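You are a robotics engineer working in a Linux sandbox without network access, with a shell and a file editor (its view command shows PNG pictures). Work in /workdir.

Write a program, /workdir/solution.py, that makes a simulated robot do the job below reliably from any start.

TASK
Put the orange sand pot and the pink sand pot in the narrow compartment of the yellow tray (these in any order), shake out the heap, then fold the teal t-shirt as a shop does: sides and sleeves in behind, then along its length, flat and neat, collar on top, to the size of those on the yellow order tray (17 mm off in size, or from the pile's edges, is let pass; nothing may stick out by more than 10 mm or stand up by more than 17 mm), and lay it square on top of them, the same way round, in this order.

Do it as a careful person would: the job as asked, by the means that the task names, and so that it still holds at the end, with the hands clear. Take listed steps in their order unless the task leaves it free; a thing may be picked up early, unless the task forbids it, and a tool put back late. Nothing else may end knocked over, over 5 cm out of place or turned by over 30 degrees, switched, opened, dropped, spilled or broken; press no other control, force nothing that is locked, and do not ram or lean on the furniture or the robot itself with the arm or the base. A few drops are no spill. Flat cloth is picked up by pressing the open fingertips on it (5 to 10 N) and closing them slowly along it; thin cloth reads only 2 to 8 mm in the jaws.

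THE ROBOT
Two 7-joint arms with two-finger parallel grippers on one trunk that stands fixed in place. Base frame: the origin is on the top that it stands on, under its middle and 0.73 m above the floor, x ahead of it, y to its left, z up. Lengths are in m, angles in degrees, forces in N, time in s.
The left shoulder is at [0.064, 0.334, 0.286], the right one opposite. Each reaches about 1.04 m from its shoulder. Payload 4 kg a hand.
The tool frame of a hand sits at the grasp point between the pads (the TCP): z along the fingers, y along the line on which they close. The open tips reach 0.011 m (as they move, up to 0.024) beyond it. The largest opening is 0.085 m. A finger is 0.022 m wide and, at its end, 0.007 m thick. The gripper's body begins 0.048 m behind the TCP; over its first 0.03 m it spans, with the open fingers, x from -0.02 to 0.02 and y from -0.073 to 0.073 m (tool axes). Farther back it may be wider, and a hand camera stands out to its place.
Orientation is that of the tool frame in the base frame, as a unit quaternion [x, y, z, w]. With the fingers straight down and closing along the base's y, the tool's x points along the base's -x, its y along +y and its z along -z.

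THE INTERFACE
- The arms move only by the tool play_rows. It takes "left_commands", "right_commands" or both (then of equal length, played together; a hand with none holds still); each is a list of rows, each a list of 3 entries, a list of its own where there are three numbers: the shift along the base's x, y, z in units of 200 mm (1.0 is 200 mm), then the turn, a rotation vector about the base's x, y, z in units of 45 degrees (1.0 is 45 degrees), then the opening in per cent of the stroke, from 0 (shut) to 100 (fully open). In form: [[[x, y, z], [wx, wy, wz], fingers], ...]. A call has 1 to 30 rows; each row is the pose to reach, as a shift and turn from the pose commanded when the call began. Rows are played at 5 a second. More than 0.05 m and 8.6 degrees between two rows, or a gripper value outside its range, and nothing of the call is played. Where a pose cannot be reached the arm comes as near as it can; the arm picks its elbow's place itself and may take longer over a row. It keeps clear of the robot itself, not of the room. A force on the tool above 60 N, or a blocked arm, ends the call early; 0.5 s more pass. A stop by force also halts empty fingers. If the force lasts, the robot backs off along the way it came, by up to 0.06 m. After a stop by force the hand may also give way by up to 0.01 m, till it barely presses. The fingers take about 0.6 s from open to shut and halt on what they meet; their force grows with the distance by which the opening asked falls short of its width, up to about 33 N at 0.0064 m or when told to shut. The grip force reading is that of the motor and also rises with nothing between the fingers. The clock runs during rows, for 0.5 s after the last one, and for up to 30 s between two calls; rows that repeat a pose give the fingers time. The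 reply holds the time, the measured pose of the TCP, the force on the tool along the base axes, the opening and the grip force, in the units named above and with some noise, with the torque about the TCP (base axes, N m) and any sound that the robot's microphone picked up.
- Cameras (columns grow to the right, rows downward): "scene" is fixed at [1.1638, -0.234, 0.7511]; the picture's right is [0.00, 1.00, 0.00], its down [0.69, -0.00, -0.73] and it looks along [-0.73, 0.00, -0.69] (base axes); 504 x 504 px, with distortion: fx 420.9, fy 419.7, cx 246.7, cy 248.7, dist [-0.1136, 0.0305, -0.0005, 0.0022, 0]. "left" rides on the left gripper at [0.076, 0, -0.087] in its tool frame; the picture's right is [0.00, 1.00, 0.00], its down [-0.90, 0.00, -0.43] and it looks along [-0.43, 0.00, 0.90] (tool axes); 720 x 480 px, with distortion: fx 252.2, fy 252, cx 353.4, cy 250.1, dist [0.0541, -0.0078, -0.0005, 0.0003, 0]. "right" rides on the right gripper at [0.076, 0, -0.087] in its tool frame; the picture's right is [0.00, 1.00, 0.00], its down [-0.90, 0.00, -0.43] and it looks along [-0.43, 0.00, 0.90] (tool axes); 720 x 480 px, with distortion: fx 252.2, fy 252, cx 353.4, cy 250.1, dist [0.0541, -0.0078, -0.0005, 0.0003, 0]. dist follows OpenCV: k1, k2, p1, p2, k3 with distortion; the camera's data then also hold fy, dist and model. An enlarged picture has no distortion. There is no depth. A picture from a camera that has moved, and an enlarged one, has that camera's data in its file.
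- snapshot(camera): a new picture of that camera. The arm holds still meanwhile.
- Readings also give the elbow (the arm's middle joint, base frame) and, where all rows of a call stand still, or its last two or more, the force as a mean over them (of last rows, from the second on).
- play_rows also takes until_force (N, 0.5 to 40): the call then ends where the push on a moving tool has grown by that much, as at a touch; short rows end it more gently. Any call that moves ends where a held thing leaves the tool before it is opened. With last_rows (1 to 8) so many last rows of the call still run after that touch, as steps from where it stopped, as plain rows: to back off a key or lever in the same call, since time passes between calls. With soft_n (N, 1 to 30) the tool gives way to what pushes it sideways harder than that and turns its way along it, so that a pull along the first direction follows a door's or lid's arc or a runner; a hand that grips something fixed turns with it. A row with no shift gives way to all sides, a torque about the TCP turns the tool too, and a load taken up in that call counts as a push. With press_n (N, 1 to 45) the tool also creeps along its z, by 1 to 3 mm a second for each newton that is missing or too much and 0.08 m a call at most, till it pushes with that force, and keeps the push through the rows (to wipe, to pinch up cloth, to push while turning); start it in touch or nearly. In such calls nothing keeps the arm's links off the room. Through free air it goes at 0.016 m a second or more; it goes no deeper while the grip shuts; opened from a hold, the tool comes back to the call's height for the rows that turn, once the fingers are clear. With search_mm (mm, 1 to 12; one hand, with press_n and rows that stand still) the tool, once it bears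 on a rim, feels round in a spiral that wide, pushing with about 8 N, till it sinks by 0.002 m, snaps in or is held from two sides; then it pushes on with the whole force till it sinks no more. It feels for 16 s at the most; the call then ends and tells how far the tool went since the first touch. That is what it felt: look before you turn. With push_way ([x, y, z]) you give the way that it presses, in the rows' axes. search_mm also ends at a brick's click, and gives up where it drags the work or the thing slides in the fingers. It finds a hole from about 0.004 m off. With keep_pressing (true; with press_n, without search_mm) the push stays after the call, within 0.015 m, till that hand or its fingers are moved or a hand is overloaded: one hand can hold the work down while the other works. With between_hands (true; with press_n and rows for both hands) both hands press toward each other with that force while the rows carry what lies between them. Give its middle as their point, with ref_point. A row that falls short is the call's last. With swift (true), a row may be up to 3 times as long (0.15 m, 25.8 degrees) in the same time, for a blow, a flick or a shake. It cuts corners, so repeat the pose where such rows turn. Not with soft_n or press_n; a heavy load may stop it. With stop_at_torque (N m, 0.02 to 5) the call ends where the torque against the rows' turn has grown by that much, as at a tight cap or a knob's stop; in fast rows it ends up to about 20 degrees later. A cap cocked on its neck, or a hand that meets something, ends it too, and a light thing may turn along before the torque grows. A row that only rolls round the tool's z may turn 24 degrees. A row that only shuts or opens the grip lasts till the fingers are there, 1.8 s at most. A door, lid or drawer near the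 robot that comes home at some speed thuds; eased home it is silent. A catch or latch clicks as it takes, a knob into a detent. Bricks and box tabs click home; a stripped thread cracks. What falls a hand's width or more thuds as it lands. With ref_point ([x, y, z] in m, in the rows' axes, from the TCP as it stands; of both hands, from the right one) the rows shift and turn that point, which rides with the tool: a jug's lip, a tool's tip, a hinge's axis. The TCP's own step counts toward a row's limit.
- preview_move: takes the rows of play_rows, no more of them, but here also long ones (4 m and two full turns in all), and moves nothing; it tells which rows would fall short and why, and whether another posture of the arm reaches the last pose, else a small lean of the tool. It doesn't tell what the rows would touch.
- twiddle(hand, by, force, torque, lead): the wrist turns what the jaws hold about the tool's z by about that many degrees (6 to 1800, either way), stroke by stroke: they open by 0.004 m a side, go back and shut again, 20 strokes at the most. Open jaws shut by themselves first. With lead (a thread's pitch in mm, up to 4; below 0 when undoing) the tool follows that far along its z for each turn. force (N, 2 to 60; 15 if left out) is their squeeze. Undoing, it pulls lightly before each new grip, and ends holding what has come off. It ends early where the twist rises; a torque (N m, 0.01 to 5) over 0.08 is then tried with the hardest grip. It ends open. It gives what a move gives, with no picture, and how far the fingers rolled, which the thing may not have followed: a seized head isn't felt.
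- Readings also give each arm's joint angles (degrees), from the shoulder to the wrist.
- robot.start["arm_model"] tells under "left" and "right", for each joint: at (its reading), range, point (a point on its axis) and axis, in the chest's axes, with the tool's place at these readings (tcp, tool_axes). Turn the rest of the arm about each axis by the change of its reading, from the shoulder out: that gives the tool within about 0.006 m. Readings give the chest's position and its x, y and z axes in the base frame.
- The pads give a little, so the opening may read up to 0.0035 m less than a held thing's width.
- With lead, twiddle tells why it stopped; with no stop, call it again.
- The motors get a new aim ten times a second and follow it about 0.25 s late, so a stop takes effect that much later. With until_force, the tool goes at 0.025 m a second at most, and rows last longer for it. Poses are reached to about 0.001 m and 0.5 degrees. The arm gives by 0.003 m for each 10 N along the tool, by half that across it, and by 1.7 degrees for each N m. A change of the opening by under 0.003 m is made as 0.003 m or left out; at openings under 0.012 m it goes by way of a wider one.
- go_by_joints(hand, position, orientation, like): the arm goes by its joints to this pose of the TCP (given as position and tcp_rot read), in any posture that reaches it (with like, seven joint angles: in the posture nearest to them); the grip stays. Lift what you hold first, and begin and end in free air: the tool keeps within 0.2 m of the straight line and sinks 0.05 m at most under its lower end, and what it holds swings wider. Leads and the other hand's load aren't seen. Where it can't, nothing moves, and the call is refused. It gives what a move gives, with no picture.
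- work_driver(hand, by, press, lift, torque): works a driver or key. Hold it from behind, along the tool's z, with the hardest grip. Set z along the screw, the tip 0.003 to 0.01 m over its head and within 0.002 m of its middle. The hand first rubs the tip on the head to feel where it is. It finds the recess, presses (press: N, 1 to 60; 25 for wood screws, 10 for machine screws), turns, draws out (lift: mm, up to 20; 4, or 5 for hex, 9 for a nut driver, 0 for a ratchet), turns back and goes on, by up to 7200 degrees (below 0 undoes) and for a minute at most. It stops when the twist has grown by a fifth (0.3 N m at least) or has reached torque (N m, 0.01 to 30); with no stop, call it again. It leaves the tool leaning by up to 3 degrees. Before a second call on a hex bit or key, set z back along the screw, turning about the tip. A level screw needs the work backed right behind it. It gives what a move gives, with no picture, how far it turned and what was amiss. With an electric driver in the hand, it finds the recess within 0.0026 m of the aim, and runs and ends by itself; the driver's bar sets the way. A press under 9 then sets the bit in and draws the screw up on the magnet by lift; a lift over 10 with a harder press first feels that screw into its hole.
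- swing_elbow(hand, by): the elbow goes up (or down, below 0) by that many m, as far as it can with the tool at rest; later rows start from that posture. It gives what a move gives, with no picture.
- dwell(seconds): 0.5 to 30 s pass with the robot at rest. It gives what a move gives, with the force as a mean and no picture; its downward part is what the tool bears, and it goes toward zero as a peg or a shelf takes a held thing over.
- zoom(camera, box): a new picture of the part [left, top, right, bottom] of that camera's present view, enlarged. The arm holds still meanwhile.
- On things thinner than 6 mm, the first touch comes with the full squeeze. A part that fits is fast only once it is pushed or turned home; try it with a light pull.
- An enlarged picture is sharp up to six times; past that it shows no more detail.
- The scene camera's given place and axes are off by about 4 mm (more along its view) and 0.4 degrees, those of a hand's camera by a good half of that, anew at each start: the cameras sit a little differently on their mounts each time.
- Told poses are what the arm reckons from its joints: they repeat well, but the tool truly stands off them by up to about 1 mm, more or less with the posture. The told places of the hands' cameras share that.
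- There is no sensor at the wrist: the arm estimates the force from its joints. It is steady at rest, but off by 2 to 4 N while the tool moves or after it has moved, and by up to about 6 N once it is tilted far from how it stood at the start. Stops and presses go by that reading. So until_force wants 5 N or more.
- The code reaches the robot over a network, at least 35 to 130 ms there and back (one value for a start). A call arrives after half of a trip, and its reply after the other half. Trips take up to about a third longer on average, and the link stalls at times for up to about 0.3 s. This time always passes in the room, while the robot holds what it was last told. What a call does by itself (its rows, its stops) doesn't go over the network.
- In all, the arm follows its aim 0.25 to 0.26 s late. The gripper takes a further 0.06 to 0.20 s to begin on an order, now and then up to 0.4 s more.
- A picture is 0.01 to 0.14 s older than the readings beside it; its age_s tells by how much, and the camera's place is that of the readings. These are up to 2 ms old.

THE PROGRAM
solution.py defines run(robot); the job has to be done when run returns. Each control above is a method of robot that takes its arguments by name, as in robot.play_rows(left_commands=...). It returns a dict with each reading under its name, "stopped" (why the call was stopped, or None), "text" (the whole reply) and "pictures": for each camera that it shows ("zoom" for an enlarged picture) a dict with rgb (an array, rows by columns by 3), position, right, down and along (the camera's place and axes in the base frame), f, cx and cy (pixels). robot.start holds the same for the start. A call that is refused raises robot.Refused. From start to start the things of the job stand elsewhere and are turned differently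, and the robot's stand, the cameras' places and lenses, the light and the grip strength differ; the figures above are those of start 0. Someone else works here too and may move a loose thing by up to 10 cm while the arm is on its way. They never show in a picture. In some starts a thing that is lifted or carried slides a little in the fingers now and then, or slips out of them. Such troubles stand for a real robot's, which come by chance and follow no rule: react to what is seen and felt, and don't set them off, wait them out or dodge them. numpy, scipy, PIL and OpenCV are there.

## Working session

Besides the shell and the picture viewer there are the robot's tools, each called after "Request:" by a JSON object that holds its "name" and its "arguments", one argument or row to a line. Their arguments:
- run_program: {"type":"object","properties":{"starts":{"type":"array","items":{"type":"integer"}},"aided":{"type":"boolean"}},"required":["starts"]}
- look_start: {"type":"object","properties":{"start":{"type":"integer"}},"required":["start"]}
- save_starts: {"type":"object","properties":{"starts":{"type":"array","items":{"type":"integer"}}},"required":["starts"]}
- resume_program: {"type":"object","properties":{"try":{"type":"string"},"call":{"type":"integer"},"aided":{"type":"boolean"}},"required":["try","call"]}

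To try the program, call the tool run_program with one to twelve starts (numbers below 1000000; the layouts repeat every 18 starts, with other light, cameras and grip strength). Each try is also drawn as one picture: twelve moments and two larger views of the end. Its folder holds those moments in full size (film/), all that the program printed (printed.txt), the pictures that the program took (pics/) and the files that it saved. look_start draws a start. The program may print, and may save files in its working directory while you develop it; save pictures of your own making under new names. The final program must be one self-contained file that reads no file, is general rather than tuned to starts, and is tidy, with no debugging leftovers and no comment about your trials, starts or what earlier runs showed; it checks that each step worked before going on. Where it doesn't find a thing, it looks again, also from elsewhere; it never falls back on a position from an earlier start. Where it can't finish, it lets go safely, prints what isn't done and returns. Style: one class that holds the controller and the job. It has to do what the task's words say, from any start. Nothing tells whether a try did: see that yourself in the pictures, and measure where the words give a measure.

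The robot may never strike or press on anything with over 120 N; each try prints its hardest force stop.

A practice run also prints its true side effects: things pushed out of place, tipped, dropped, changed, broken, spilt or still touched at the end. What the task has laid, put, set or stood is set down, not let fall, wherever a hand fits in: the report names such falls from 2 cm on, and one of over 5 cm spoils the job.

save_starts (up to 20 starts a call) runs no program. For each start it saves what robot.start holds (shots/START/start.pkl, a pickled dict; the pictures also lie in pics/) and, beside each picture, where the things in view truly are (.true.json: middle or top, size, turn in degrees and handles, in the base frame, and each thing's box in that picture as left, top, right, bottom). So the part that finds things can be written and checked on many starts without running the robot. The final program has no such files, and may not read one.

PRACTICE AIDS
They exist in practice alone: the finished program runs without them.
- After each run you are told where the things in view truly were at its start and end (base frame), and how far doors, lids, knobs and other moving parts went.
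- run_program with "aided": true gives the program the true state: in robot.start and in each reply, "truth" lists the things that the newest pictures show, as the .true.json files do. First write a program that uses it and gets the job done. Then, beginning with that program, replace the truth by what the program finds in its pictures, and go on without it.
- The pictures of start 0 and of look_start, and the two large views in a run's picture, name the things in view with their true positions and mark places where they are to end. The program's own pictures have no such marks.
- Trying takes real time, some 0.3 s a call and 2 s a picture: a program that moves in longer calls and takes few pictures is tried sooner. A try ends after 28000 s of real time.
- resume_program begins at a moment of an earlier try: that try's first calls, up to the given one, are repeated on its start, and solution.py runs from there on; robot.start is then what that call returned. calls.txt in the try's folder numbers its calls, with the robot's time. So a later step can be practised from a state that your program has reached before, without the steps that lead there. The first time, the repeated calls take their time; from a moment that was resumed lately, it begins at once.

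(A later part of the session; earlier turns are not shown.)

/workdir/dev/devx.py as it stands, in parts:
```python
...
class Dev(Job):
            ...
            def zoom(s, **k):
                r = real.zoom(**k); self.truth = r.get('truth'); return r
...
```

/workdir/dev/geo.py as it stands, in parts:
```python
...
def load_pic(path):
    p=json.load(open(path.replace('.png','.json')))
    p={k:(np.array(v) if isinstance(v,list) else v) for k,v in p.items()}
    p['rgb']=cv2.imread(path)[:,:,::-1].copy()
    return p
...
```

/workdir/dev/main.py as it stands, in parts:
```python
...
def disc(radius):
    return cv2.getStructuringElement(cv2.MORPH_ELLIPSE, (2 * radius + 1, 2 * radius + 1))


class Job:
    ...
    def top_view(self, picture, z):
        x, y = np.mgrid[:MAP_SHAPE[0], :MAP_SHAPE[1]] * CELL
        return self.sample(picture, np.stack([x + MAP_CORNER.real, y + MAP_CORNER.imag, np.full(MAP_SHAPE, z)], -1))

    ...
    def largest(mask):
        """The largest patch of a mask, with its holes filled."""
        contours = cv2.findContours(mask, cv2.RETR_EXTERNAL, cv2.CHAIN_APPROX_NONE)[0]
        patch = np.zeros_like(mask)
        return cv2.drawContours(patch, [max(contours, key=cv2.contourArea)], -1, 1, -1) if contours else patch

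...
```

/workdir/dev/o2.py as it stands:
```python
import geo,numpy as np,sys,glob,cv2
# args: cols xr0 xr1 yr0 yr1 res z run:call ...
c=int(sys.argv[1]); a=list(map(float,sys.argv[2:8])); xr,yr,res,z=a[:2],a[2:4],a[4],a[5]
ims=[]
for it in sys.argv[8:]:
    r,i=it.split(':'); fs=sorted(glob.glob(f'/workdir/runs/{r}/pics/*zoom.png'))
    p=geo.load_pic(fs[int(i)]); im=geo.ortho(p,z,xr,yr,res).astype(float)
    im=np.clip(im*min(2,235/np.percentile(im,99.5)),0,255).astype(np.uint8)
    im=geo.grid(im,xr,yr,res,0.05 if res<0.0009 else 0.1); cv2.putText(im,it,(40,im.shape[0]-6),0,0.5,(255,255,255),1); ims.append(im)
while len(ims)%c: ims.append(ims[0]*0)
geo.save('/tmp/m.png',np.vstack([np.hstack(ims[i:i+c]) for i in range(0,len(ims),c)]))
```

View /tmp/m.png

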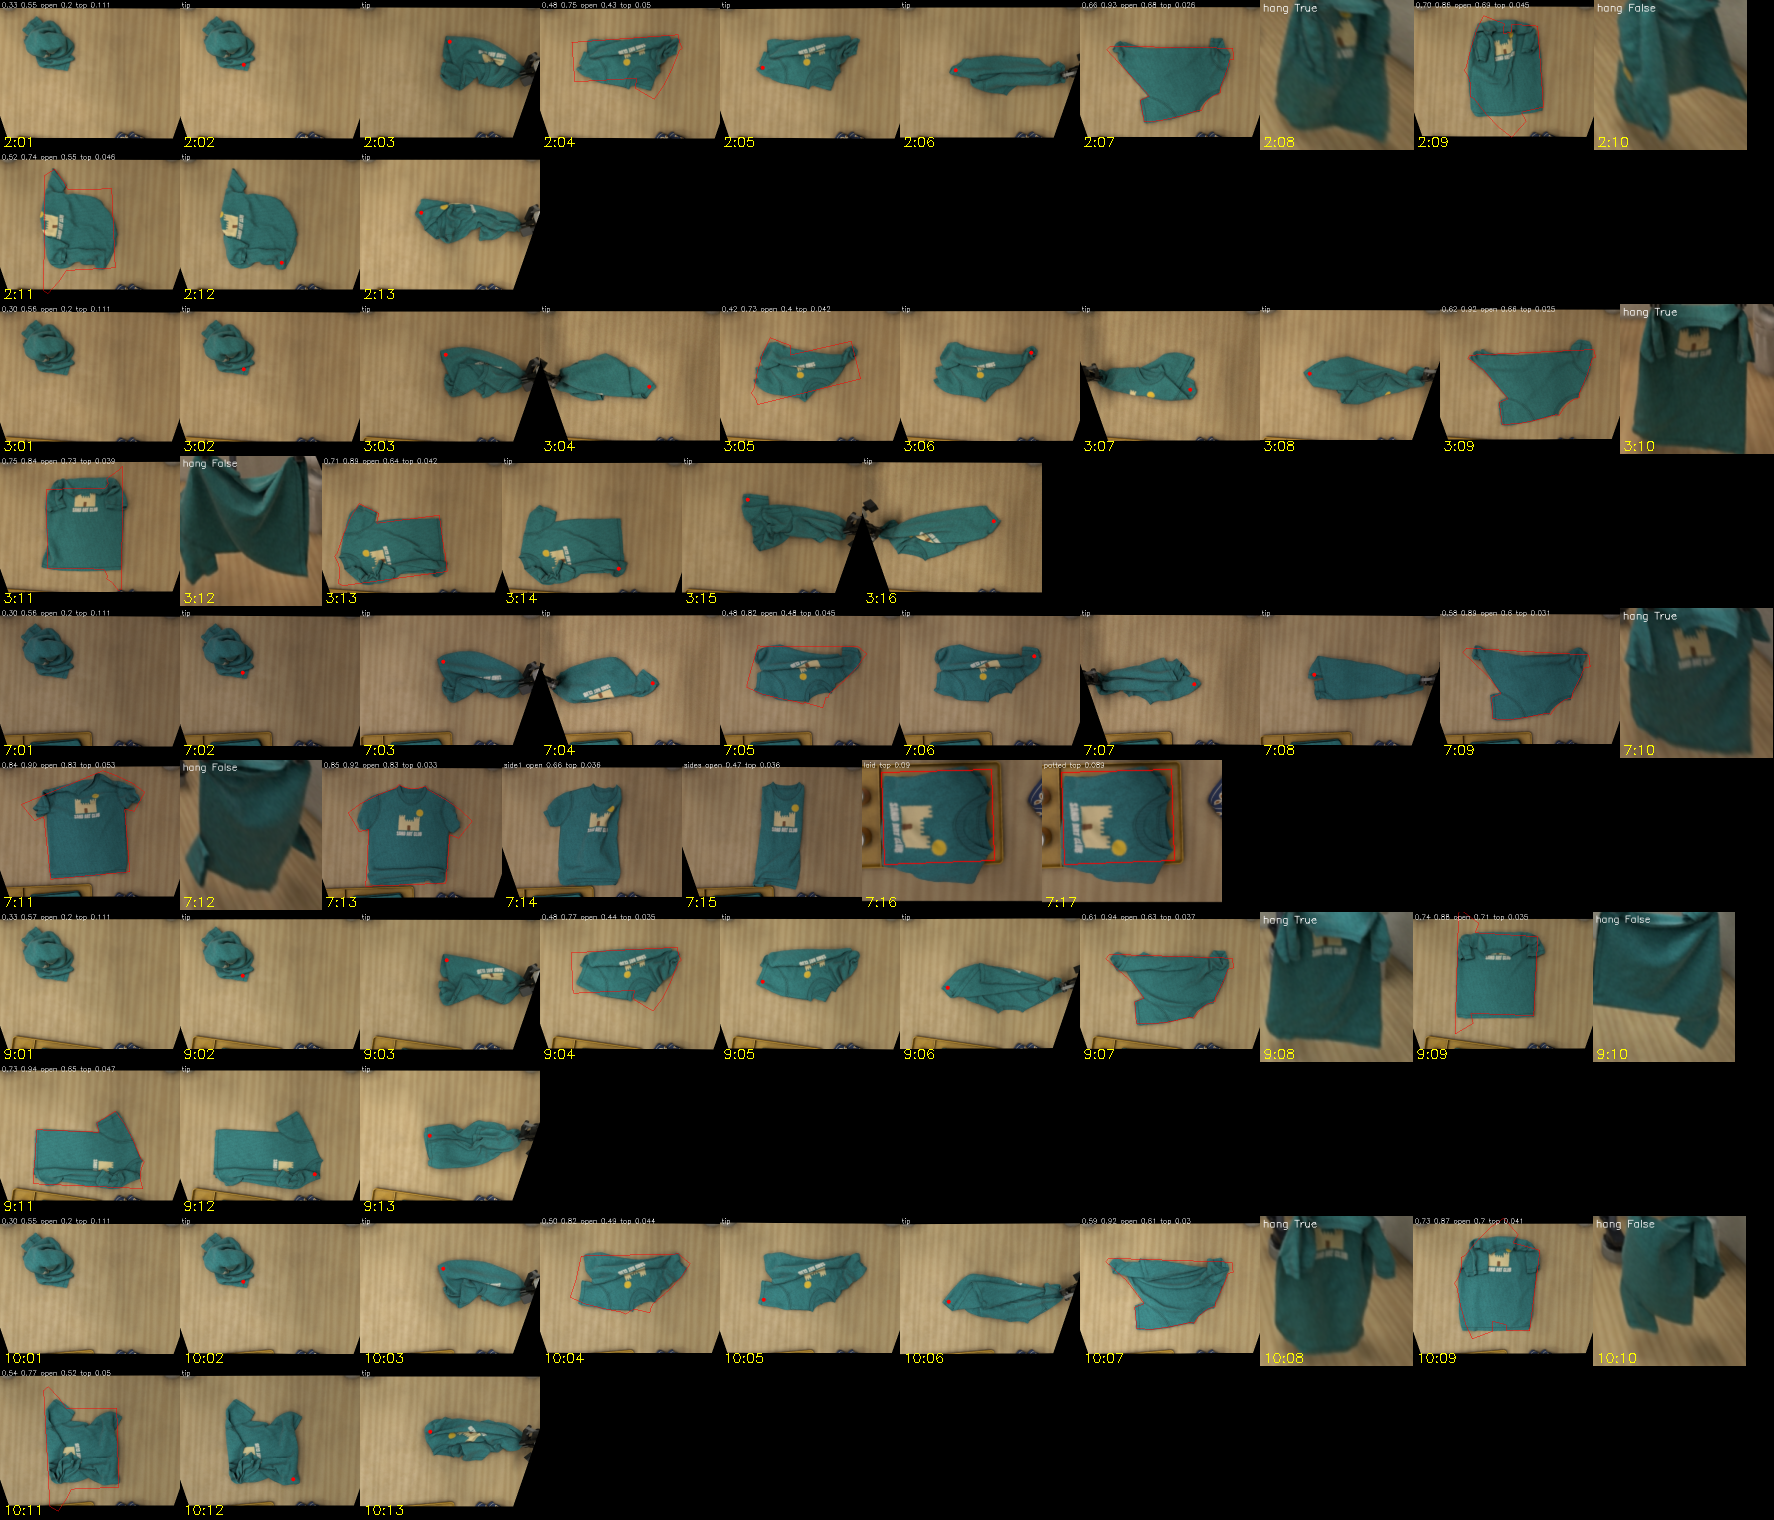

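```bash
cd /workdir/dev; sed -n 30,200p ../runs/008_start1/log.txt | grep -v truth | cut -c1-125 | awk 'NR>8' | head -110; sed -n 38,48p ../runs/008_start1/calls.txt | cut -c1-260
```

```text
[75.3 467s]      press l (0.319,-0.115,0.0044) yaw 101 lean (-0,-0) gap 0.0043 F [-1.8, -2.3, 7.0] q [55, 47, -7, 92, 8, 42, 
[79.4 609s]      move l (0.371,-0.248,0.5254) yaw 101 lean (15,-29) gap 0.0024 F [-0.4, -0.9, -2.5] q [58, 29, -12, 32, 8, 87
[79.4 609s]      move r (0.400,-0.340,0.1998) yaw 180 lean (0,-0) gap 0.0836 F [-0.4, 1.1, -0.9] q [3, 10, 6, 112, -1, 58, 3]
[84.4 786s]      move l (0.370,0.280,0.0154) yaw 101 lean (0,-0) gap 0.0024 F [-1.2, -2.5, -0.2] q [5, 31, -5, 131, 8, 18, 62
[86.7 859s]      move r (0.365,-0.079,0.4305) yaw 180 lean (-0,0) gap 0.0836 F [0.6, -0.5, -0.1] q [31, 12, -11, 66, 2, 102, 
[91.6 1002s]      move r (0.327,-0.082,0.1109) yaw 173 lean (-0,-0) gap 0.034 F [1.9, 0.7, -1.6] q [36, 22, -8, 116, 5, 42, -
[93.5 1049s]      move r (0.327,-0.082,0.0041) yaw 173 lean (0,0) gap 0.034 F [1.1, 1.1, 1.3] q [39, 36, -5, 122, 8, 22, -57]
[94.6 1080s]      press r (0.328,-0.081,0.0031) yaw 173 lean (0,0) gap 0.034 F [0.4, -0.5, 5.1] q [39, 36, -5, 122, 8, 22, -5
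[100.2 1271s]      press r (0.328,-0.080,0.0031) yaw 173 lean (0,0) gap 0.0041 F [0.3, 3.2, 5.7] q [39, 36, -5, 122, 8, 22, -
[102.8 1371s]      move l (0.460,0.181,0.4003) yaw 101 lean (-0,0) gap 0.0024 F [-0.7, -1.6, -1.2] q [14, 16, -10, 66, 3, 98,
[102.8 1371s]      move r (0.459,-0.183,0.3964) yaw 173 lean (-0,-0) gap 0.0036 F [0.4, -0.2, -2.0] q [17, 16, -5, 67, 1, 97,
[105.7 1466s]      move l (0.460,0.182,0.3794) yaw 101 lean (-0,-0) gap 0.0024 F [-0.1, -1.4, -1.9] q [12, 16, -11, 70, 3, 94
[105.7 1466s]      move r (0.459,-0.182,0.3804) yaw 173 lean (0,0) gap 0.0036 F [1.3, 1.6, -1.4] q [17, 16, -5, 70, 1, 94, -2
[107.7 1537s]      move l (0.658,0.180,0.3443) yaw 101 lean (3,-1) gap 0.0024 F [-0.2, -1.0, -0.7] q [12, 45, -8, 27, 6, 104,
[107.7 1537s]      move r (0.658,-0.180,0.3444) yaw 173 lean (3,1) gap 0.0036 F [-0.2, 0.8, 0.0] q [14, 45, -2, 27, 2, 105, -
[111.7 1639s]      move l (0.260,0.181,0.0088) yaw 101 lean (1,-0) gap 0.0024 F [2.6, -2.0, 4.6] q [34, 29, -3, 143, 12, 7, 3
[111.7 1639s]      move r (0.260,-0.182,0.0073) yaw 173 lean (0,0) gap 0.0036 F [1.3, 1.3, 0.5] q [36, 29, -1, 143, 5, 7, -49
[113.7 1716s]      move l (0.260,0.180,0.0091) yaw 101 lean (1,-0) gap 0.0344 F [0.5, -1.8, -0.6] q [35, 29, -2, 144, 12, 7, 
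[113.7 1716s]      move r (0.260,-0.182,0.0066) yaw 173 lean (0,0) gap 0.0336 F [1.7, 1.0, 0.0] q [36, 30, -1, 143, 5, 7, -49
[114.9 1756s]      move l (0.258,0.182,0.0972) yaw 101 lean (0,-0) gap 0.0344 F [-0.4, -2.0, -0.9] q [25, 12, -13, 137, 5, 32
[114.9 1756s]      move r (0.259,-0.181,0.0972) yaw 173 lean (0,0) gap 0.0336 F [1.4, 1.4, -1.2] q [32, 11, -5, 137, 2, 31, -
[117.5 1780s]      move l (0.400,0.340,0.1992) yaw 101 lean (0,-0) gap 0.0344 F [-1.5, -2.1, 0.2] q [-4, 10, -2, 112, 0, 58, 
[117.5 1780s]      move r (0.365,-0.001,0.4290) yaw 180 lean (-0,-0) gap 0.0853 F [1.6, -0.7, 0.5] q [42, 21, -9, 54, 3, 105,
[117.5 1783s] fit 0.641 [0.367 0.033 4.822] 0.936 [ 0.308  0.023  0.104  3.142 -0.013  0.233  0.016] face False
[117.5 1783s] pass hem [np.complex128(0.493+0.189j), np.complex128(0.523-0.097j)] 0.2820588745030697
[128.9 1809s]      move l (0.494,0.188,0.1100) yaw 141 lean (-0,0) gap 0.0344 F [0.1, -1.3, -0.8] q [17, 31, -2, 99, 1, 50, 2
[128.9 1809s]      move r (0.523,-0.098,0.1110) yaw 231 lean (0,-0) gap 0.0344 F [1.1, 0.2, 0.8] q [25, 38, -3, 86, 2, 56, 22
[130.8 1850s]      move l (0.493,0.189,0.0057) yaw 141 lean (0,-0) gap 0.0344 F [-1.5, -0.2, -0.5] q [17, 42, -2, 104, 2, 34,
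[130.8 1850s]      move r (0.523,-0.097,0.0038) yaw 231 lean (0,-0) gap 0.0344 F [0.6, 0.8, 0.5] q [25, 47, -2, 91, 3, 42, 22
[132.0 1894s]      press l (0.494,0.188,0.0014) yaw 141 lean (0,-0) gap 0.0344 F [-2.5, 0.0, 9.5] q [17, 42, -2, 105, 2, 33, 
[132.0 1894s]      press r (0.524,-0.096,0.0012) yaw 231 lean (0,-0) gap 0.0349 F [-0.2, -1.1, 7.5] q [25, 48, -2, 91, 3, 42,
[137.5 2124s]      press l (0.495,0.188,0.0024) yaw 141 lean (1,-0) gap 0.0032 F [0.8, -2.5, 6.7] q [16, 42, -2, 105, 2, 32, 
[137.5 2124s]      press r (0.524,-0.095,0.0023) yaw 231 lean (0,-0) gap 0.0015 F [1.0, 0.3, 7.5] q [25, 48, -2, 91, 3, 42, 2
[140.5 2270s]      move l (0.397,0.132,0.4508) yaw 90 lean (-0,1) gap 0.0032 F [-2.2, -3.1, -2.1] q [18, 14, -18, 61, 5, 107,
[140.5 2270s]      move r (0.398,-0.133,0.4500) yaw 270 lean (-0,-0) gap 0.0015 F [0.4, 0.6, -0.1] q [19, 13, -16, 61, 4, 106
[140.5 2274s] print ahead False
[142.9 2364s]      move l (0.113,0.096,0.4297) yaw 90 lean (0,0) gap 0.0032 F [0.9, -0.9, -0.7] q [30, -11, -34, 87, -6, 102,
[142.9 2364s]      move r (0.112,-0.166,0.4303) yaw 270 lean (-0,-0) gap 0.0015 F [1.2, 1.2, -0.5] q [24, -21, -24, 93, -9, 1
[147.4 2547s]      move l (0.550,0.096,0.0058) yaw 90 lean (-0,0) gap 0.0032 F [-0.1, -0.2, -1.1] q [17, 51, -14, 84, 15, 47,
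[147.4 2547s]      move r (0.550,-0.166,0.0053) yaw 270 lean (-0,-0) gap 0.0015 F [0.7, -0.1, -0.1] q [14, 48, -7, 91, 7, 43,
[148.6 2579s]      move l (0.550,0.096,0.0062) yaw 90 lean (0,-0) gap 0.034 F [-1.2, -0.6, -0.8] q [17, 50, -14, 85, 15, 46, 
[148.6 2579s]      move r (0.551,-0.166,0.0065) yaw 270 lean (-0,-0) gap 0.0344 F [0.0, 0.3, -0.6] q [14, 47, -7, 91, 7, 43, 
[149.7 2604s]      move l (0.550,0.095,0.0968) yaw 90 lean (0,-0) gap 0.034 F [-1.0, -1.7, -0.6] q [16, 43, -16, 81, 13, 58, 
[149.7 2604s]      move r (0.551,-0.166,0.0967) yaw 270 lean (0,-0) gap 0.0344 F [1.1, 0.6, 0.1] q [13, 39, -8, 87, 6, 54, 66
[152.8 2612s]      move l (0.399,0.341,0.1998) yaw 90 lean (0,0) gap 0.034 F [-1.0, -1.6, -0.9] q [-16, 11, -16, 112, 4, 58, 
[152.8 2612s]      move r (0.364,0.000,0.4295) yaw 180 lean (0,0) gap 0.0853 F [0.6, -0.1, -0.1] q [50, 20, 5, 55, -2, 105, -
[152.8 2615s] fit 0.877 [ 0.357 -0.011  6.219] 0.904 [ 3.570e-01 -4.000e-03  6.199e+00  1.428e+00 -8.000e-03  4.130e-01
  1.630e-01] face True
[152.8 2615s] pass shoulders [np.complex128(0.21+0.117j), np.complex128(0.192-0.122j)] 0.24522687161617676
[165.4 2643s]      move l (0.209,0.117,0.1103) yaw 62 lean (0,0) gap 0.034 F [0.8, -0.7, -0.6] q [39, 12, -18, 133, 6, 36, 56
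[165.4 2643s]      move r (0.192,-0.123,0.1099) yaw 291 lean (0,0) gap 0.0344 F [1.1, -0.2, -0.5] q [38, 10, -22, 136, 7, 35,
[166.5 2655s]      move l (0.209,0.117,0.0048) yaw 62 lean (-0,-0) gap 0.034 F [0.3, -1.0, 0.4] q [50, 31, -6, 141, 19, 9, 44
[166.5 2655s]      move r (0.192,-0.122,0.0046) yaw 291 lean (-0,-0) gap 0.0344 F [0.7, 0.7, 0.2] q [53, 30, -6, 142, 19, 8, 
[167.7 2697s]      press l (0.210,0.117,0.0007) yaw 62 lean (0,-0) gap 0.0344 F [0.3, -0.3, 5.6] q [51, 31, -5, 141, 19, 8, 4
[167.7 2697s]      press r (0.193,-0.121,0.0012) yaw 291 lean (-0,-0) gap 0.0344 F [0.4, 0.9, 5.6] q [54, 31, -4, 143, 20, 7,
[173.2 2930s]      press l (0.210,0.116,0.0021) yaw 62 lean (0,-0) gap 0.0028 F [0.0, -2.3, 8.2] q [51, 31, -5, 141, 19, 8, 4
[173.2 2930s]      press r (0.193,-0.122,0.0024) yaw 291 lean (-0,-0) gap 0.0043 F [1.0, 0.3, 7.0] q [53, 31, -5, 143, 20, 8,
[176.1 3069s]      move l (0.399,0.124,0.4189) yaw 90 lean (-0,0) gap 0.0028 F [-1.1, -1.9, -0.2] q [24, 13, -9, 67, 2, 101, 
[176.1 3069s]      move r (0.399,-0.123,0.4199) yaw 270 lean (0,0) gap 0.0028 F [0.6, 1.4, -2.2] q [24, 12, -10, 68, 2, 100, 
[176.1 3071s] print ahead True
[178.1 3157s]      move l (0.630,0.113,0.4067) yaw 90 lean (9,-4) gap 0.0028 F [-0.2, -2.0, -1.3] q [19, 38, -7, 30, 4, 102, 
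[178.1 3157s]      move r (0.630,-0.133,0.4062) yaw 270 lean (8,3) gap 0.0028 F [1.6, 0.7, -0.2] q [17, 40, -7, 27, 5, 105, 7
[182.5 3337s]      move l (0.190,0.113,0.0070) yaw 90 lean (0,-0) gap 0.0028 F [0.6, -2.3, 0.2] q [57, 30, -3, 142, 12, 8, 19
[182.5 3337s]      move r (0.190,-0.133,0.0077) yaw 270 lean (-1,-2) gap 0.0028 F [0.9, 1.5, 1.6] q [54, 30, -4, 143, 12, 10,
[183.7 3372s]      move l (0.191,0.113,0.0071) yaw 90 lean (0,-0) gap 0.034 F [0.7, -2.0, -1.2] q [57, 30, -3, 142, 12, 8, 19
[183.7 3372s]      move r (0.190,-0.133,0.0066) yaw 270 lean (-1,-2) gap 0.034 F [2.3, 1.2, 0.5] q [54, 30, -4, 143, 12, 10, 
[184.8 3402s]      move l (0.189,0.113,0.0966) yaw 90 lean (0,0) gap 0.034 F [0.5, -0.6, -1.1] q [51, 12, -9, 136, 4, 32, 26]
[184.8 3402s]      move r (0.191,-0.130,0.0972) yaw 270 lean (-1,-2) gap 0.034 F [0.8, 0.7, -0.1] q [48, 12, -10, 136, 4, 34,
[188.0 3410s]      move l (0.400,0.340,0.1996) yaw 90 lean (0,0) gap 0.034 F [1.0, -1.2, -1.2] q [7, 10, 10, 112, -2, 58, 94]
[188.0 3410s]      move r (0.365,-0.000,0.4296) yaw 180 lean (0,0) gap 0.0853 F [-0.4, 0.8, -0.3] q [49, 20, 3, 55, -1, 105, 
[188.0 3413s] fit 0.907 [ 0.341 -0.011  0.005] 0.927 [ 0.342 -0.018  0.045 -1.574  0.03   0.426 -0.185] face True
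[188.0 3413s] SPREAD DONE
[199.8 3440s]      move l (0.536,0.081,0.1101) yaw 181 lean (-0,-0) gap 0.034 F [0.1, -1.2, -1.2] q [26, 40, -2, 82, 1, 58, -
[199.8 3440s]      move r (0.173,0.080,0.1096) yaw 180 lean (-0,-0) gap 0.0336 F [0.3, 0.6, -1.9] q [64, 29, -14, 105, 9, 48,
[200.9 3452s]      move l (0.536,0.082,0.0049) yaw 180 lean (0,-0) gap 0.034 F [1.0, -0.6, -0.3] q [26, 49, -2, 87, 2, 44, -2
[200.9 3452s]      move r (0.173,0.080,0.0052) yaw 180 lean (-0,-0) gap 0.0336 F [0.2, 0.6, 1.0] q [67, 40, -10, 110, 13, 31,
[202.1 3485s]      press l (0.537,0.081,0.0014) yaw 180 lean (0,-0) gap 0.034 F [-2.2, -1.0, 8.0] q [26, 49, -2, 87, 2, 43, -
[202.1 3485s]      press r (0.174,0.080,0.0017) yaw 180 lean (-0,0) gap 0.0336 F [-0.9, 0.6, 2.1] q [67, 41, -10, 110, 13, 30
[207.6 3686s]      press l (0.538,0.081,0.0025) yaw 180 lean (0,0) gap 0.0041 F [-0.7, 0.1, 7.0] q [26, 49, -2, 87, 2, 44, -2
[207.6 3686s]      press r (0.175,0.080,0.0026) yaw 180 lean (-0,0) gap 0.0048 F [0.4, -0.7, 7.0] q [67, 40, -10, 110, 13, 30
[210.5 3789s]      move l (0.538,-0.077,0.3557) yaw 180 lean (6,-5) gap 0.0036 F [1.2, -2.1, -1.4] q [40, 42, -1, 32, 0, 98, 
[210.5 3789s]      move r (0.170,-0.080,0.3563) yaw 180 lean (-0,0) gap 0.0032 F [0.4, 0.7, -0.5] q [51, -6, -13, 98, -1, 87,
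[210.5 3789s]   hung l (0.538,-0.077,0.3557) yaw 180 lean (6,-5) gap 0.0036 F [1.2, -2.1, -1.4] q [40, 42, -1, 32, 0, 98, -41
[210.5 3789s]   hung r (0.170,-0.080,0.3563) yaw 180 lean (-0,0) gap 0.0032 F [0.4, 0.7, -0.5] q [51, -6, -13, 98, -1, 87, -6
[215.5 3954s]      move l (0.541,-0.095,0.0102) yaw 180 lean (-0,-30) gap 0.0036 F [-0.1, 0.3, -1.3] q [14, 57, -24, 84, -14,
[215.5 3954s]      move r (0.171,-0.098,0.0103) yaw 180 lean (0,-0) gap 0.0032 F [1.8, -0.2, 0.8] q [64, 29, -1, 141, 4, 10, 
[215.5 3954s]   tucked l (0.541,-0.095,0.0102) yaw 180 lean (-0,-30) gap 0.0036 F [-0.1, 0.3, -1.3] q [14, 57, -24, 84, -14, 
[215.5 3954s]   tucked r (0.171,-0.098,0.0103) yaw 180 lean (0,-0) gap 0.0032 F [1.8, -0.2, 0.8] q [64, 29, -1, 141, 4, 10, -
[216.7 3979s]      move l (0.541,-0.095,0.0104) yaw 180 lean (-0,-30) gap 0.0336 F [-1.1, 1.9, 0.7] q [14, 57, -24, 84, -14, 
[216.7 3979s]      move r (0.171,-0.097,0.0102) yaw 180 lean (0,-0) gap 0.034 F [1.4, 0.0, 0.4] q [64, 29, -1, 141, 4, 10, -6
[218.0 3996s]      move l (0.541,-0.051,0.0997) yaw 180 lean (0,-30) gap 0.0336 F [-0.5, 0.4, -2.0] q [9, 46, -26, 87, -14, 3
[218.0 3996s]      move r (0.171,-0.098,0.1006) yaw 180 lean (0,-0) gap 0.034 F [1.6, 1.1, -0.5] q [61, 12, -4, 135, 2, 33, -
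[218.0 3996s] SIDES DONE
[220.9 4002s]      move l (0.400,0.341,0.1999) yaw 180 lean (-0,0) gap 0.0336 F [-0.5, -1.2, -0.7] q [-14, 11, -14, 112, 3, 5
[220.9 4002s]      move r (0.575,-0.166,0.3990) yaw 180 lean (10,0) gap 0.0853 F [0.7, 2.0, -0.2] q [27, 25, 14, 54, -4, 92, 
[222.9 4007s]      move l (0.400,0.340,0.1997) yaw 180 lean (-0,0) gap 0.0336 F [-1.1, -2.0, -1.0] q [-13, 11, -14, 112, 3, 5
[222.9 4007s]      move r (0.360,-0.060,0.4008) yaw 180 lean (0,-0) gap 0.0853 F [1.6, 0.7, -0.2] q [47, 12, 7, 71, -1, 97, -
[224.3 4011s]      move l (0.400,0.340,0.2001) yaw 180 lean (0,-0) gap 0.0336 F [-1.2, -0.8, -0.2] q [-14, 11, -14, 112, 2, 5
[224.3 4011s]      move r (0.365,0.041,0.4294) yaw 180 lean (-0,0) gap 0.0853 F [1.0, 0.4, -0.6] q [52, 25, 5, 47, -2, 108, -
[224.3 4012s] strip 0.43820511989133515 widths [0.192 0.19  0.194 0.198 0.198 0.2   0.202] crease 0.22410255994566758
[239.6 4040s]      move l (0.357,-0.110,0.1137) yaw 270 lean (-0,-6) gap 0.0336 F [0.5, -1.4, -1.7] q [50, 36, -6, 89, 0, 50,
[239.6 4040s]      move r (0.356,-0.270,0.1139) yaw 270 lean (0,6) gap 0.0336 F [1.0, 0.9, -0.6] q [3, 14, -3, 128, -8, 37, 9
[240.7 4049s]      move l (0.357,-0.109,0.0095) yaw 270 lean (-0,-6) gap 0.0336 F [-0.1, -1.4, -1.3] q [49, 46, -7, 95, 1, 35
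[240.7 4049s]      move r (0.355,-0.270,0.0089) yaw 270 lean (0,6) gap 0.0336 F [0.6, -0.6, 0.0] q [-1, 32, -7, 134, -11, 14,
[241.9 4075s]      press l (0.357,-0.111,0.0037) yaw 270 lean (0,-6) gap 0.0336 F [-0.9, 0.3, 6.3] q [50, 46, -6, 95, 1, 34, 
[241.9 4075s]      press r (0.356,-0.270,0.0037) yaw 270 lean (0,6) gap 0.034 F [0.2, -0.7, 2.7] q [-1, 33, -7, 134, -11, 13,
[243.0 4113s]      press l (0.358,-0.112,0.0044) yaw 270 lean (0,-7) gap 0.002 F [-1.0, 0.5, 7.7] q [49, 46, -6, 95, 1, 34, -
[243.0 4113s]      press r (0.357,-0.269,0.0042) yaw 270 lean (0,6) gap 0.0043 F [0.4, -0.9, 7.0] q [-1, 33, -7, 134, -11, 13
[249.3 4340s]      move l (0.821,0.027,0.2833) yaw 173 lean (28,-13) gap 0.002 F [-0.8, -1.9, -1.5] q [17, 54, -14, 31, 12, 6
[249.3 4340s]      move r (0.659,0.046,0.2846) yaw 173 lean (9,23) gap 0.0036 F [2.3, -1.6, -1.4] q [21, 43, -8, 48, -12, 70,
38 84.4 s play_rows
39 86.7 s play_rows
40 86.7 s zoom
41 89.1 s go_by_joints
42 91.6 s play_rows
43 93.5 s play_rows
44 94.6 s play_rows
45 100.2 s play_rows
46 102.8 s play_rows
47 105.7 s play_rows
48 107.7 s play_rows
```

```bash
cd /workdir/dev; python3 o2.py 4 0.09 0.39 -0.32 -0.02 0.00065 0.005 008_start0:5 008_start1:5 008_start4:5 008_start6:5 008_start2:5 008_start3:5 008_start7:5 008_start9:5; python3 -c "
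import json
for t in json.load(open('/workdir/shots/0/pics/000_scene.true.json'))['things']: print(t)" | cut -c1-600
```

```text
{'name': 'orange sand pot', 'centre': [0.52, -0.274, 0.022], 'size': [0.044, 0.044, 0.044], 'yaw': -11.0, 'tilt': 0, 'foot_top_z': [0.0, 0.044], 'box': [219, 273, 239, 299]}
{'name': 'narrow compartment of the yellow tray', 'top': [0.73, -0.289, 0.004], 'size': [0.216, 0.078], 'yaw': -13.0}
{'name': 'pink sand pot', 'centre': [0.506, -0.153, 0.022], 'size': [0.044, 0.044, 0.044], 'yaw': -1.0, 'tilt': 0, 'foot_top_z': [0.0, 0.044], 'box': [273, 269, 293, 294]}
{'name': 'teal t-shirt', 'centre': [0.235, -0.159, 0.032], 'corners': [[0.352, -0.112, 0.008], [0.279, -0.061, 0.002], [0.135, -0.23, 0.004], [0.184, -0.26, 0.004]], 'top_z': 0.111, 'own_corners': [[0.239, -0.238, 0.001], [0.23, -0.166, 0.001], [0.333, -0.11, 0.001], [0.158, -0.214, 0.001]], 'lies_open': 0.2, 'neck': [0.257, -0.075, 0.005], 'box': [238, 176, 311, 242]}
```

View /tmp/m.png

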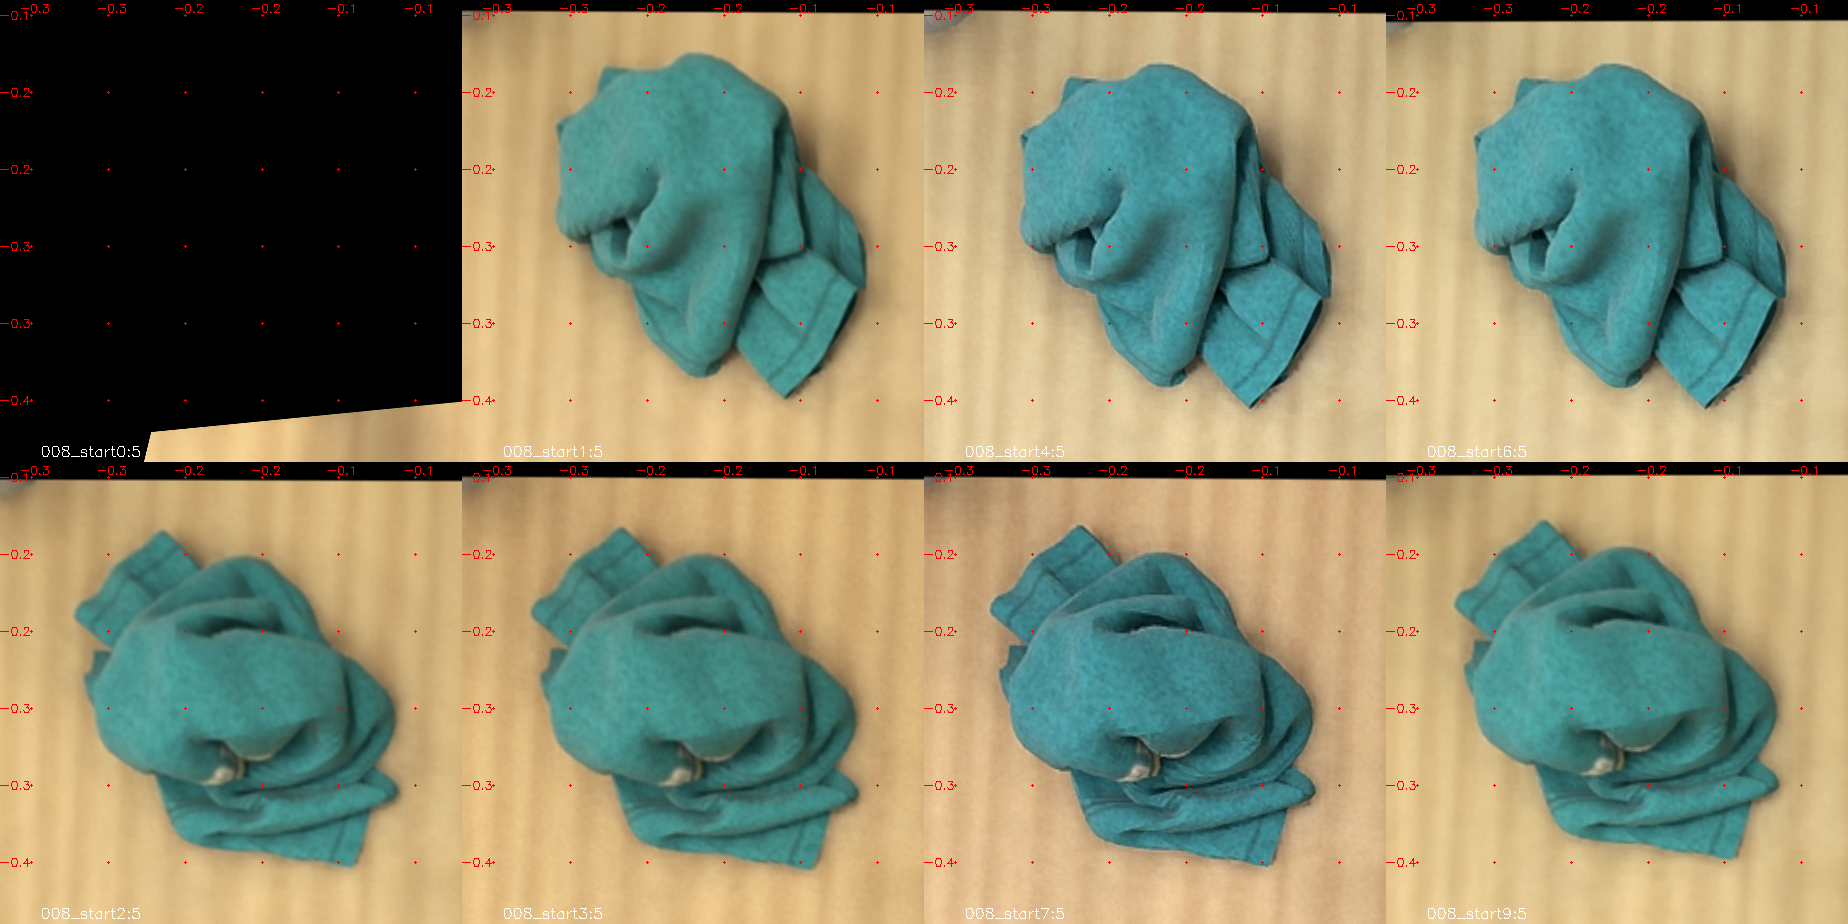

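```bash
cd /workdir/dev; python3 - <<'E'
import re,glob
for k in range(12):
    L=[l for l in open(f'../runs/008_start{k}/log.txt') if l.startswith('[')]
    prev=0;pt=0;out=[]
    for l in L:
        t=float(l[1:].split()[0])
        if t!=pt: prev,pt=pt,t
        m=re.search(r'press (\w) \(([^)]*)\) yaw (\S+) lean \(([^)]*)\) gap (\S+)',l)
        if m and float(m[5])<0.02: out.append(f"{t-prev:.1f}s({m[4].replace('-0','0')}){float(m[5])*1000:.1f}")
    print(k,' '.join(o.replace('(0,0)',':') for o in out))
E
grep -m1 truth ../runs/008_start2/log.txt; ls ../runs/008_start8/pics | head -40; cat geo.py
```

```text
0 1.8s:3.0 1.8s:3.0 1.2s:3.0 5.6s:5.6 5.6s:6.7 2.0s(1,0)3.0 5.6s(1,0)6.3 1.8s(0,-1)2.2 2.0s:1.9 2.0s:3.3
1 5.5s:4.3 5.6s:4.1 5.5s(1,0)3.2 5.5s:1.5 5.5s:2.8 5.5s:4.3 5.5s:4.1 5.5s:4.8 1.1s(0,-7)2.0 1.1s(0,6)4.3
2 1.2s(0,-1)3.8 5.6s(0,1)5.1 1.8s:3.5 1.8s(0,1)2.9 2.1s(1,0)3.2 2.1s:1.9 5.6s:6.7 5.6s:6.4 5.7s(1,0)5.8 5.6s(0,1)6.1
3 1.8s:2.3 1.9s:3.6 2.0s:2.9 5.6s:6.8 2.0s:4.9 1.2s:2.0 5.6s:3.2 5.6s:6.5 2.4s:2.3 2.4s(0,-1)6.5 5.7s:6.5 1.8s:2.9 1.7s:2.0
4 5.6s:3.1 5.6s:5.6 2.0s:3.7 2.0s:1.9 2.4s:3.7 2.4s:3.1 5.6s:4.7 5.6s:3.1 1.2s:3.1 1.2s:3.7 5.6s(0,-6)2.8 5.6s(0,6)3.7
5 1.7s:2.7 5.6s:5.3 1.2s:3.2 1.2s:2.7 5.5s(1,0)3.6 5.5s(-1,-1)2.4 5.5s:3.6 5.5s:5.3 1.2s(0,-6)4.8 1.2s(1,6)2.4
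6 1.6s:3.2 1.8s:4.0 1.7s:3.2 1.7s:2.3 5.5s:5.7 5.5s:2.3 5.5s:5.7 5.5s:6.1 5.6s:5.3 5.6s:5.7 5.6s(0,-6)5.7 5.6s(0,6)3.2
7 5.6s:4.8 5.5s(1,1)6.4 2.0s:2.8 2.0s:3.6 5.5s:6.0 5.6s(0,1)6.8 5.6s:4.4 5.6s:2.8 5.6s:5.2 5.6s:2.4 5.5s:4.8 5.5s:3.6 5.6s:4.4 5.6s:2.4 5.6s(-1,-6)5.2 5.6s(1,6)4.4
8 5.6s:7.0 5.6s:6.7 2.0s:4.4 5.5s(0,-1)5.6 1.2s(0,-1)3.7 1.2s:3.3 1.2s:4.1 1.2s:3.3 1.8s:6.3
9 5.5s:4.3 0.9s(1,1)3.2 1.8s:1.9 1.7s:1.6 5.5s:4.0 5.5s:4.0 2.5s(0,1)4.0 2.5s:2.9 5.5s(1,0)4.8 1.8s:3.2
10 1.9s:1.8 1.8s(0,1)3.2 5.6s:2.8 5.6s:3.5 1.2s:3.2 1.2s:3.2 5.7s:4.9 5.7s:6.3 5.7s:6.6 2.0s:3.8
11 1.9s:2.3 5.5s:4.0 5.5s:6.1 2.0s(0,-1)2.7 2.0s(1,0)2.3 2.0s:3.2 2.0s(-1,-1)3.2 5.5s:4.4 5.5s:3.2 5.6s:5.7 5.6s:2.7 2.0s(-1,-6)4.8 2.0s(1,7)4.4
[13.4 34s] truth {'own_corners': [[0.249, -0.086, 0.001], [0.258, -0.158, 0.001], [0.155, -0.214, 0.001], [0.33, -0.11, 0.001]], 'neck': [0.231, -0.249, 0.005], 'lies_open': 0.2, 'top_z': 0.111}
000_left.json
000_left.png
000_right.json
000_right.png
000_scene.json
000_scene.png
006_zoom.json
006_zoom.png
008_zoom.json
008_zoom.png
021_zoom.json
021_zoom.png
023_zoom.json
023_zoom.png
032_zoom.json
032_zoom.png
034_zoom.json
034_zoom.png
036_zoom.json
036_zoom.png
049_zoom.json
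049_zoom.png
052_zoom.json
052_zoom.png
066_zoom.json
066_zoom.png
083_zoom.json
083_zoom.png
096_zoom.json
096_zoom.png
112_zoom.json
112_zoom.png
121_zoom.json
121_zoom.png
128_zoom.json
128_zoom.png
138_zoom.json
138_zoom.png
144_zoom.json
144_zoom.png
import numpy as np, cv2, json, pickle
def load_pic(path):
    p=json.load(open(path.replace('.png','.json')))
    p={k:(np.array(v) if isinstance(v,list) else v) for k,v in p.items()}
    p['rgb']=cv2.imread(path)[:,:,::-1].copy()
    return p
def project(p,P):
    P=np.asarray(P,float)-p['position']
    z=P@p['along']; z=np.where(z>1e-3,z,np.nan)
    x=P@p['right']/z; y=P@p['down']/z
    d=p.get('dist')
    if d is not None:
        k1,k2,p1,p2,k3=d
        r2=x*x+y*y
        r2=np.where(r2<4,r2,np.nan)
        s=1+r2*(k1+r2*(k2+r2*k3))
        x,y=x*s+2*p1*x*y+p2*(r2+2*x*x), y*s+p1*(r2+2*y*y)+2*p2*x*y
    return np.stack([p['f']*x+p['cx'],p.get('fy',p['f'])*y+p['cy']],-1)
def ortho(p,z=0.0,xr=(-0.2,1.0),yr=(-0.5,0.6),res=0.002):
    xs=np.arange(xr[0],xr[1],res); ys=np.arange(yr[0],yr[1],res)
    X,Y=np.meshgrid(xs,ys,indexing='ij')
    uv=np.nan_to_num(project(p,np.stack([X,Y,np.full_like(X,z)],-1)),nan=-10).astype(np.float32)
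    return cv2.remap(p['rgb'],uv[...,0],uv[...,1],cv2.INTER_LINEAR)
def grid(im,xr=(-0.2,1.0),yr=(-0.5,0.6),res=0.002,step=0.1):
    im=im.copy()
    for x in np.arange(np.ceil(xr[0]/step)*step,xr[1],step):
        r=int(round((x-xr[0])/res)); cv2.line(im,(0,r),(8,r),(255,0,0),1); cv2.putText(im,f'{x:.1f}',(10,r+4),0,0.4,(255,0,0),1)
        for y in np.arange(np.ceil(yr[0]/step)*step,yr[1],step):
            c=int(round((y-yr[0])/res)); cv2.circle(im,(c,r),1,(255,0,0),-1)
    for y in np.arange(np.ceil(yr[0]/step)*step,yr[1],step):
        c=int(round((y-yr[0])/res)); cv2.putText(im,f'{y:.1f}',(c-12,12),0,0.4,(255,0,0),1)
    return im
def save(path,rgb): cv2.imwrite(path,rgb[:,:,::-1])
```

```bash
cd /workdir/dev; cat > cs.py <<'E'
import sys,glob,json,numpy as np,cv2
from geo import load_pic
exec(open('main.py').read())
class R: start={}
j=Job(R)
for k in range(12):
    out={}
    for f in sorted(glob.glob(f'../runs/008_start{k}/pics/*zoom.png')):
        p=load_pic(f); cam=p.get('camera')
        if p['position'][2]>0.65 or abs(p['position'][0]-0.44)>0.03: continue
        y=p['position'][1]
        cam='L' if abs(y-0.08)<0.012 else 'R'
        v=j.top_view(p,0.005); seen=v.sum(-1)>10; seen[:,:70]=0; seen[:,470:]=0
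        w=np.median(v[seen],0); n=v/w
        gr=n[...,1]/(n[...,0]+0.01); bg=n[...,2]/(n[...,1]+0.01)
        m=cv2.erode(j.largest(((gr>1.5)&seen).astype(np.uint8)),disc(3))>0
        m&=gr>1.3
        out.setdefault(cam,[]).append((w,np.percentile(gr[m],[1,50,99]),np.percentile(bg[m],[1,50,99]),np.percentile(n[...,1][m],[1,50])))
    for c,o in out.items():
        print(k,c,len(o),*[np.round(np.mean([x[i] for x in o],0),2 if i else 0) for i in range(4)],'woodspread',np.round(np.ptp([x[0][1]/x[0][0] for x in o]),3),np.round(np.ptp([x[0][1] for x in o])))
E
python3 cs.py; cat ../runs/008_start8/pics/049_zoom.json | cut -c1-600
```

```text
0 R 7 [160. 133.  96.] [1.96 2.41 2.66] [1.28 1.33 1.34] [0.45 0.79] woodspread 0.01 16.0
0 L 2 [154. 128.  94.] [1.95 2.4  2.69] [1.25 1.33 1.35] [0.26 0.84] woodspread 0.0 5.0
1 R 7 [183. 154. 113.] [1.68 2.36 2.5 ] [1.21 1.29 1.31] [0.58 0.86] woodspread 0.008 22.0
2 R 8 [150. 126.  89.] [1.71 2.41 2.57] [1.25 1.33 1.35] [0.46 0.76] woodspread 0.011 22.0
3 R 8 [144. 118.  83.] [1.72 2.44 2.61] [1.26 1.33 1.35] [0.47 0.78] woodspread 0.01 21.0
3 L 3 [146. 119.  86.] [1.83 2.43 2.7 ] [1.23 1.31 1.34] [0.33 0.88] woodspread 0.002 7.0
4 R 9 [163. 143. 116.] [1.59 2.42 2.62] [1.19 1.28 1.3 ] [0.57 0.83] woodspread 0.01 9.0
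5 R 7 [155. 130.  95.] [1.62 2.42 2.6 ] [1.21 1.3  1.31] [0.55 0.85] woodspread 0.007 21.0
6 R 9 [157. 139. 110.] [1.63 2.42 2.61] [1.19 1.28 1.3 ] [0.57 0.83] woodspread 0.005 22.0
7 R 11 [123. 101.  79.] [1.63 2.53 2.74] [1.21 1.32 1.34] [0.52 0.81] woodspread 0.007 16.0
7 L 2 [140. 114.  87.] [1.72 2.42 2.88] [1.24 1.32 1.35] [0.24 0.87] woodspread 0.002 6.0
8 R 7 [152. 125.  90.] [1.66 2.4  2.69] [1.24 1.33 1.35] [0.4  0.76] woodspread 0.008 17.0
8 L 1 [151. 111.  76.] [1.93 2.41 2.9 ] [1.23 1.32 1.34] [0.25 0.81] woodspread 0.0 0.0
9 R 8 [154. 132.  96.] [1.79 2.43 2.58] [1.26 1.33 1.34] [0.47 0.78] woodspread 0.01 30.0
10 R 8 [160. 139. 103.] [1.66 2.38 2.59] [1.24 1.33 1.35] [0.43 0.77] woodspread 0.008 28.0
11 R 9 [149. 125.  95.] [1.65 2.44 2.65] [1.19 1.28 1.31] [0.58 0.83] woodspread 0.009 18.0
11 L 1 [136. 110.  79.] [2.1  2.48 2.65] [1.27 1.32 1.34] [0.39 0.89] woodspread 0.0 0.0
{"position": [0.6592, -0.1742, 0.5238], "right": [0.0019, -1.0, 0.0043], "down": [-0.9632, -0.0007, 0.2687], "along": [-0.2687, -0.0047, -0.9632], "f": 446.3, "cx": 360.8, "cy": 426.6, "age_s": 0.111}
```

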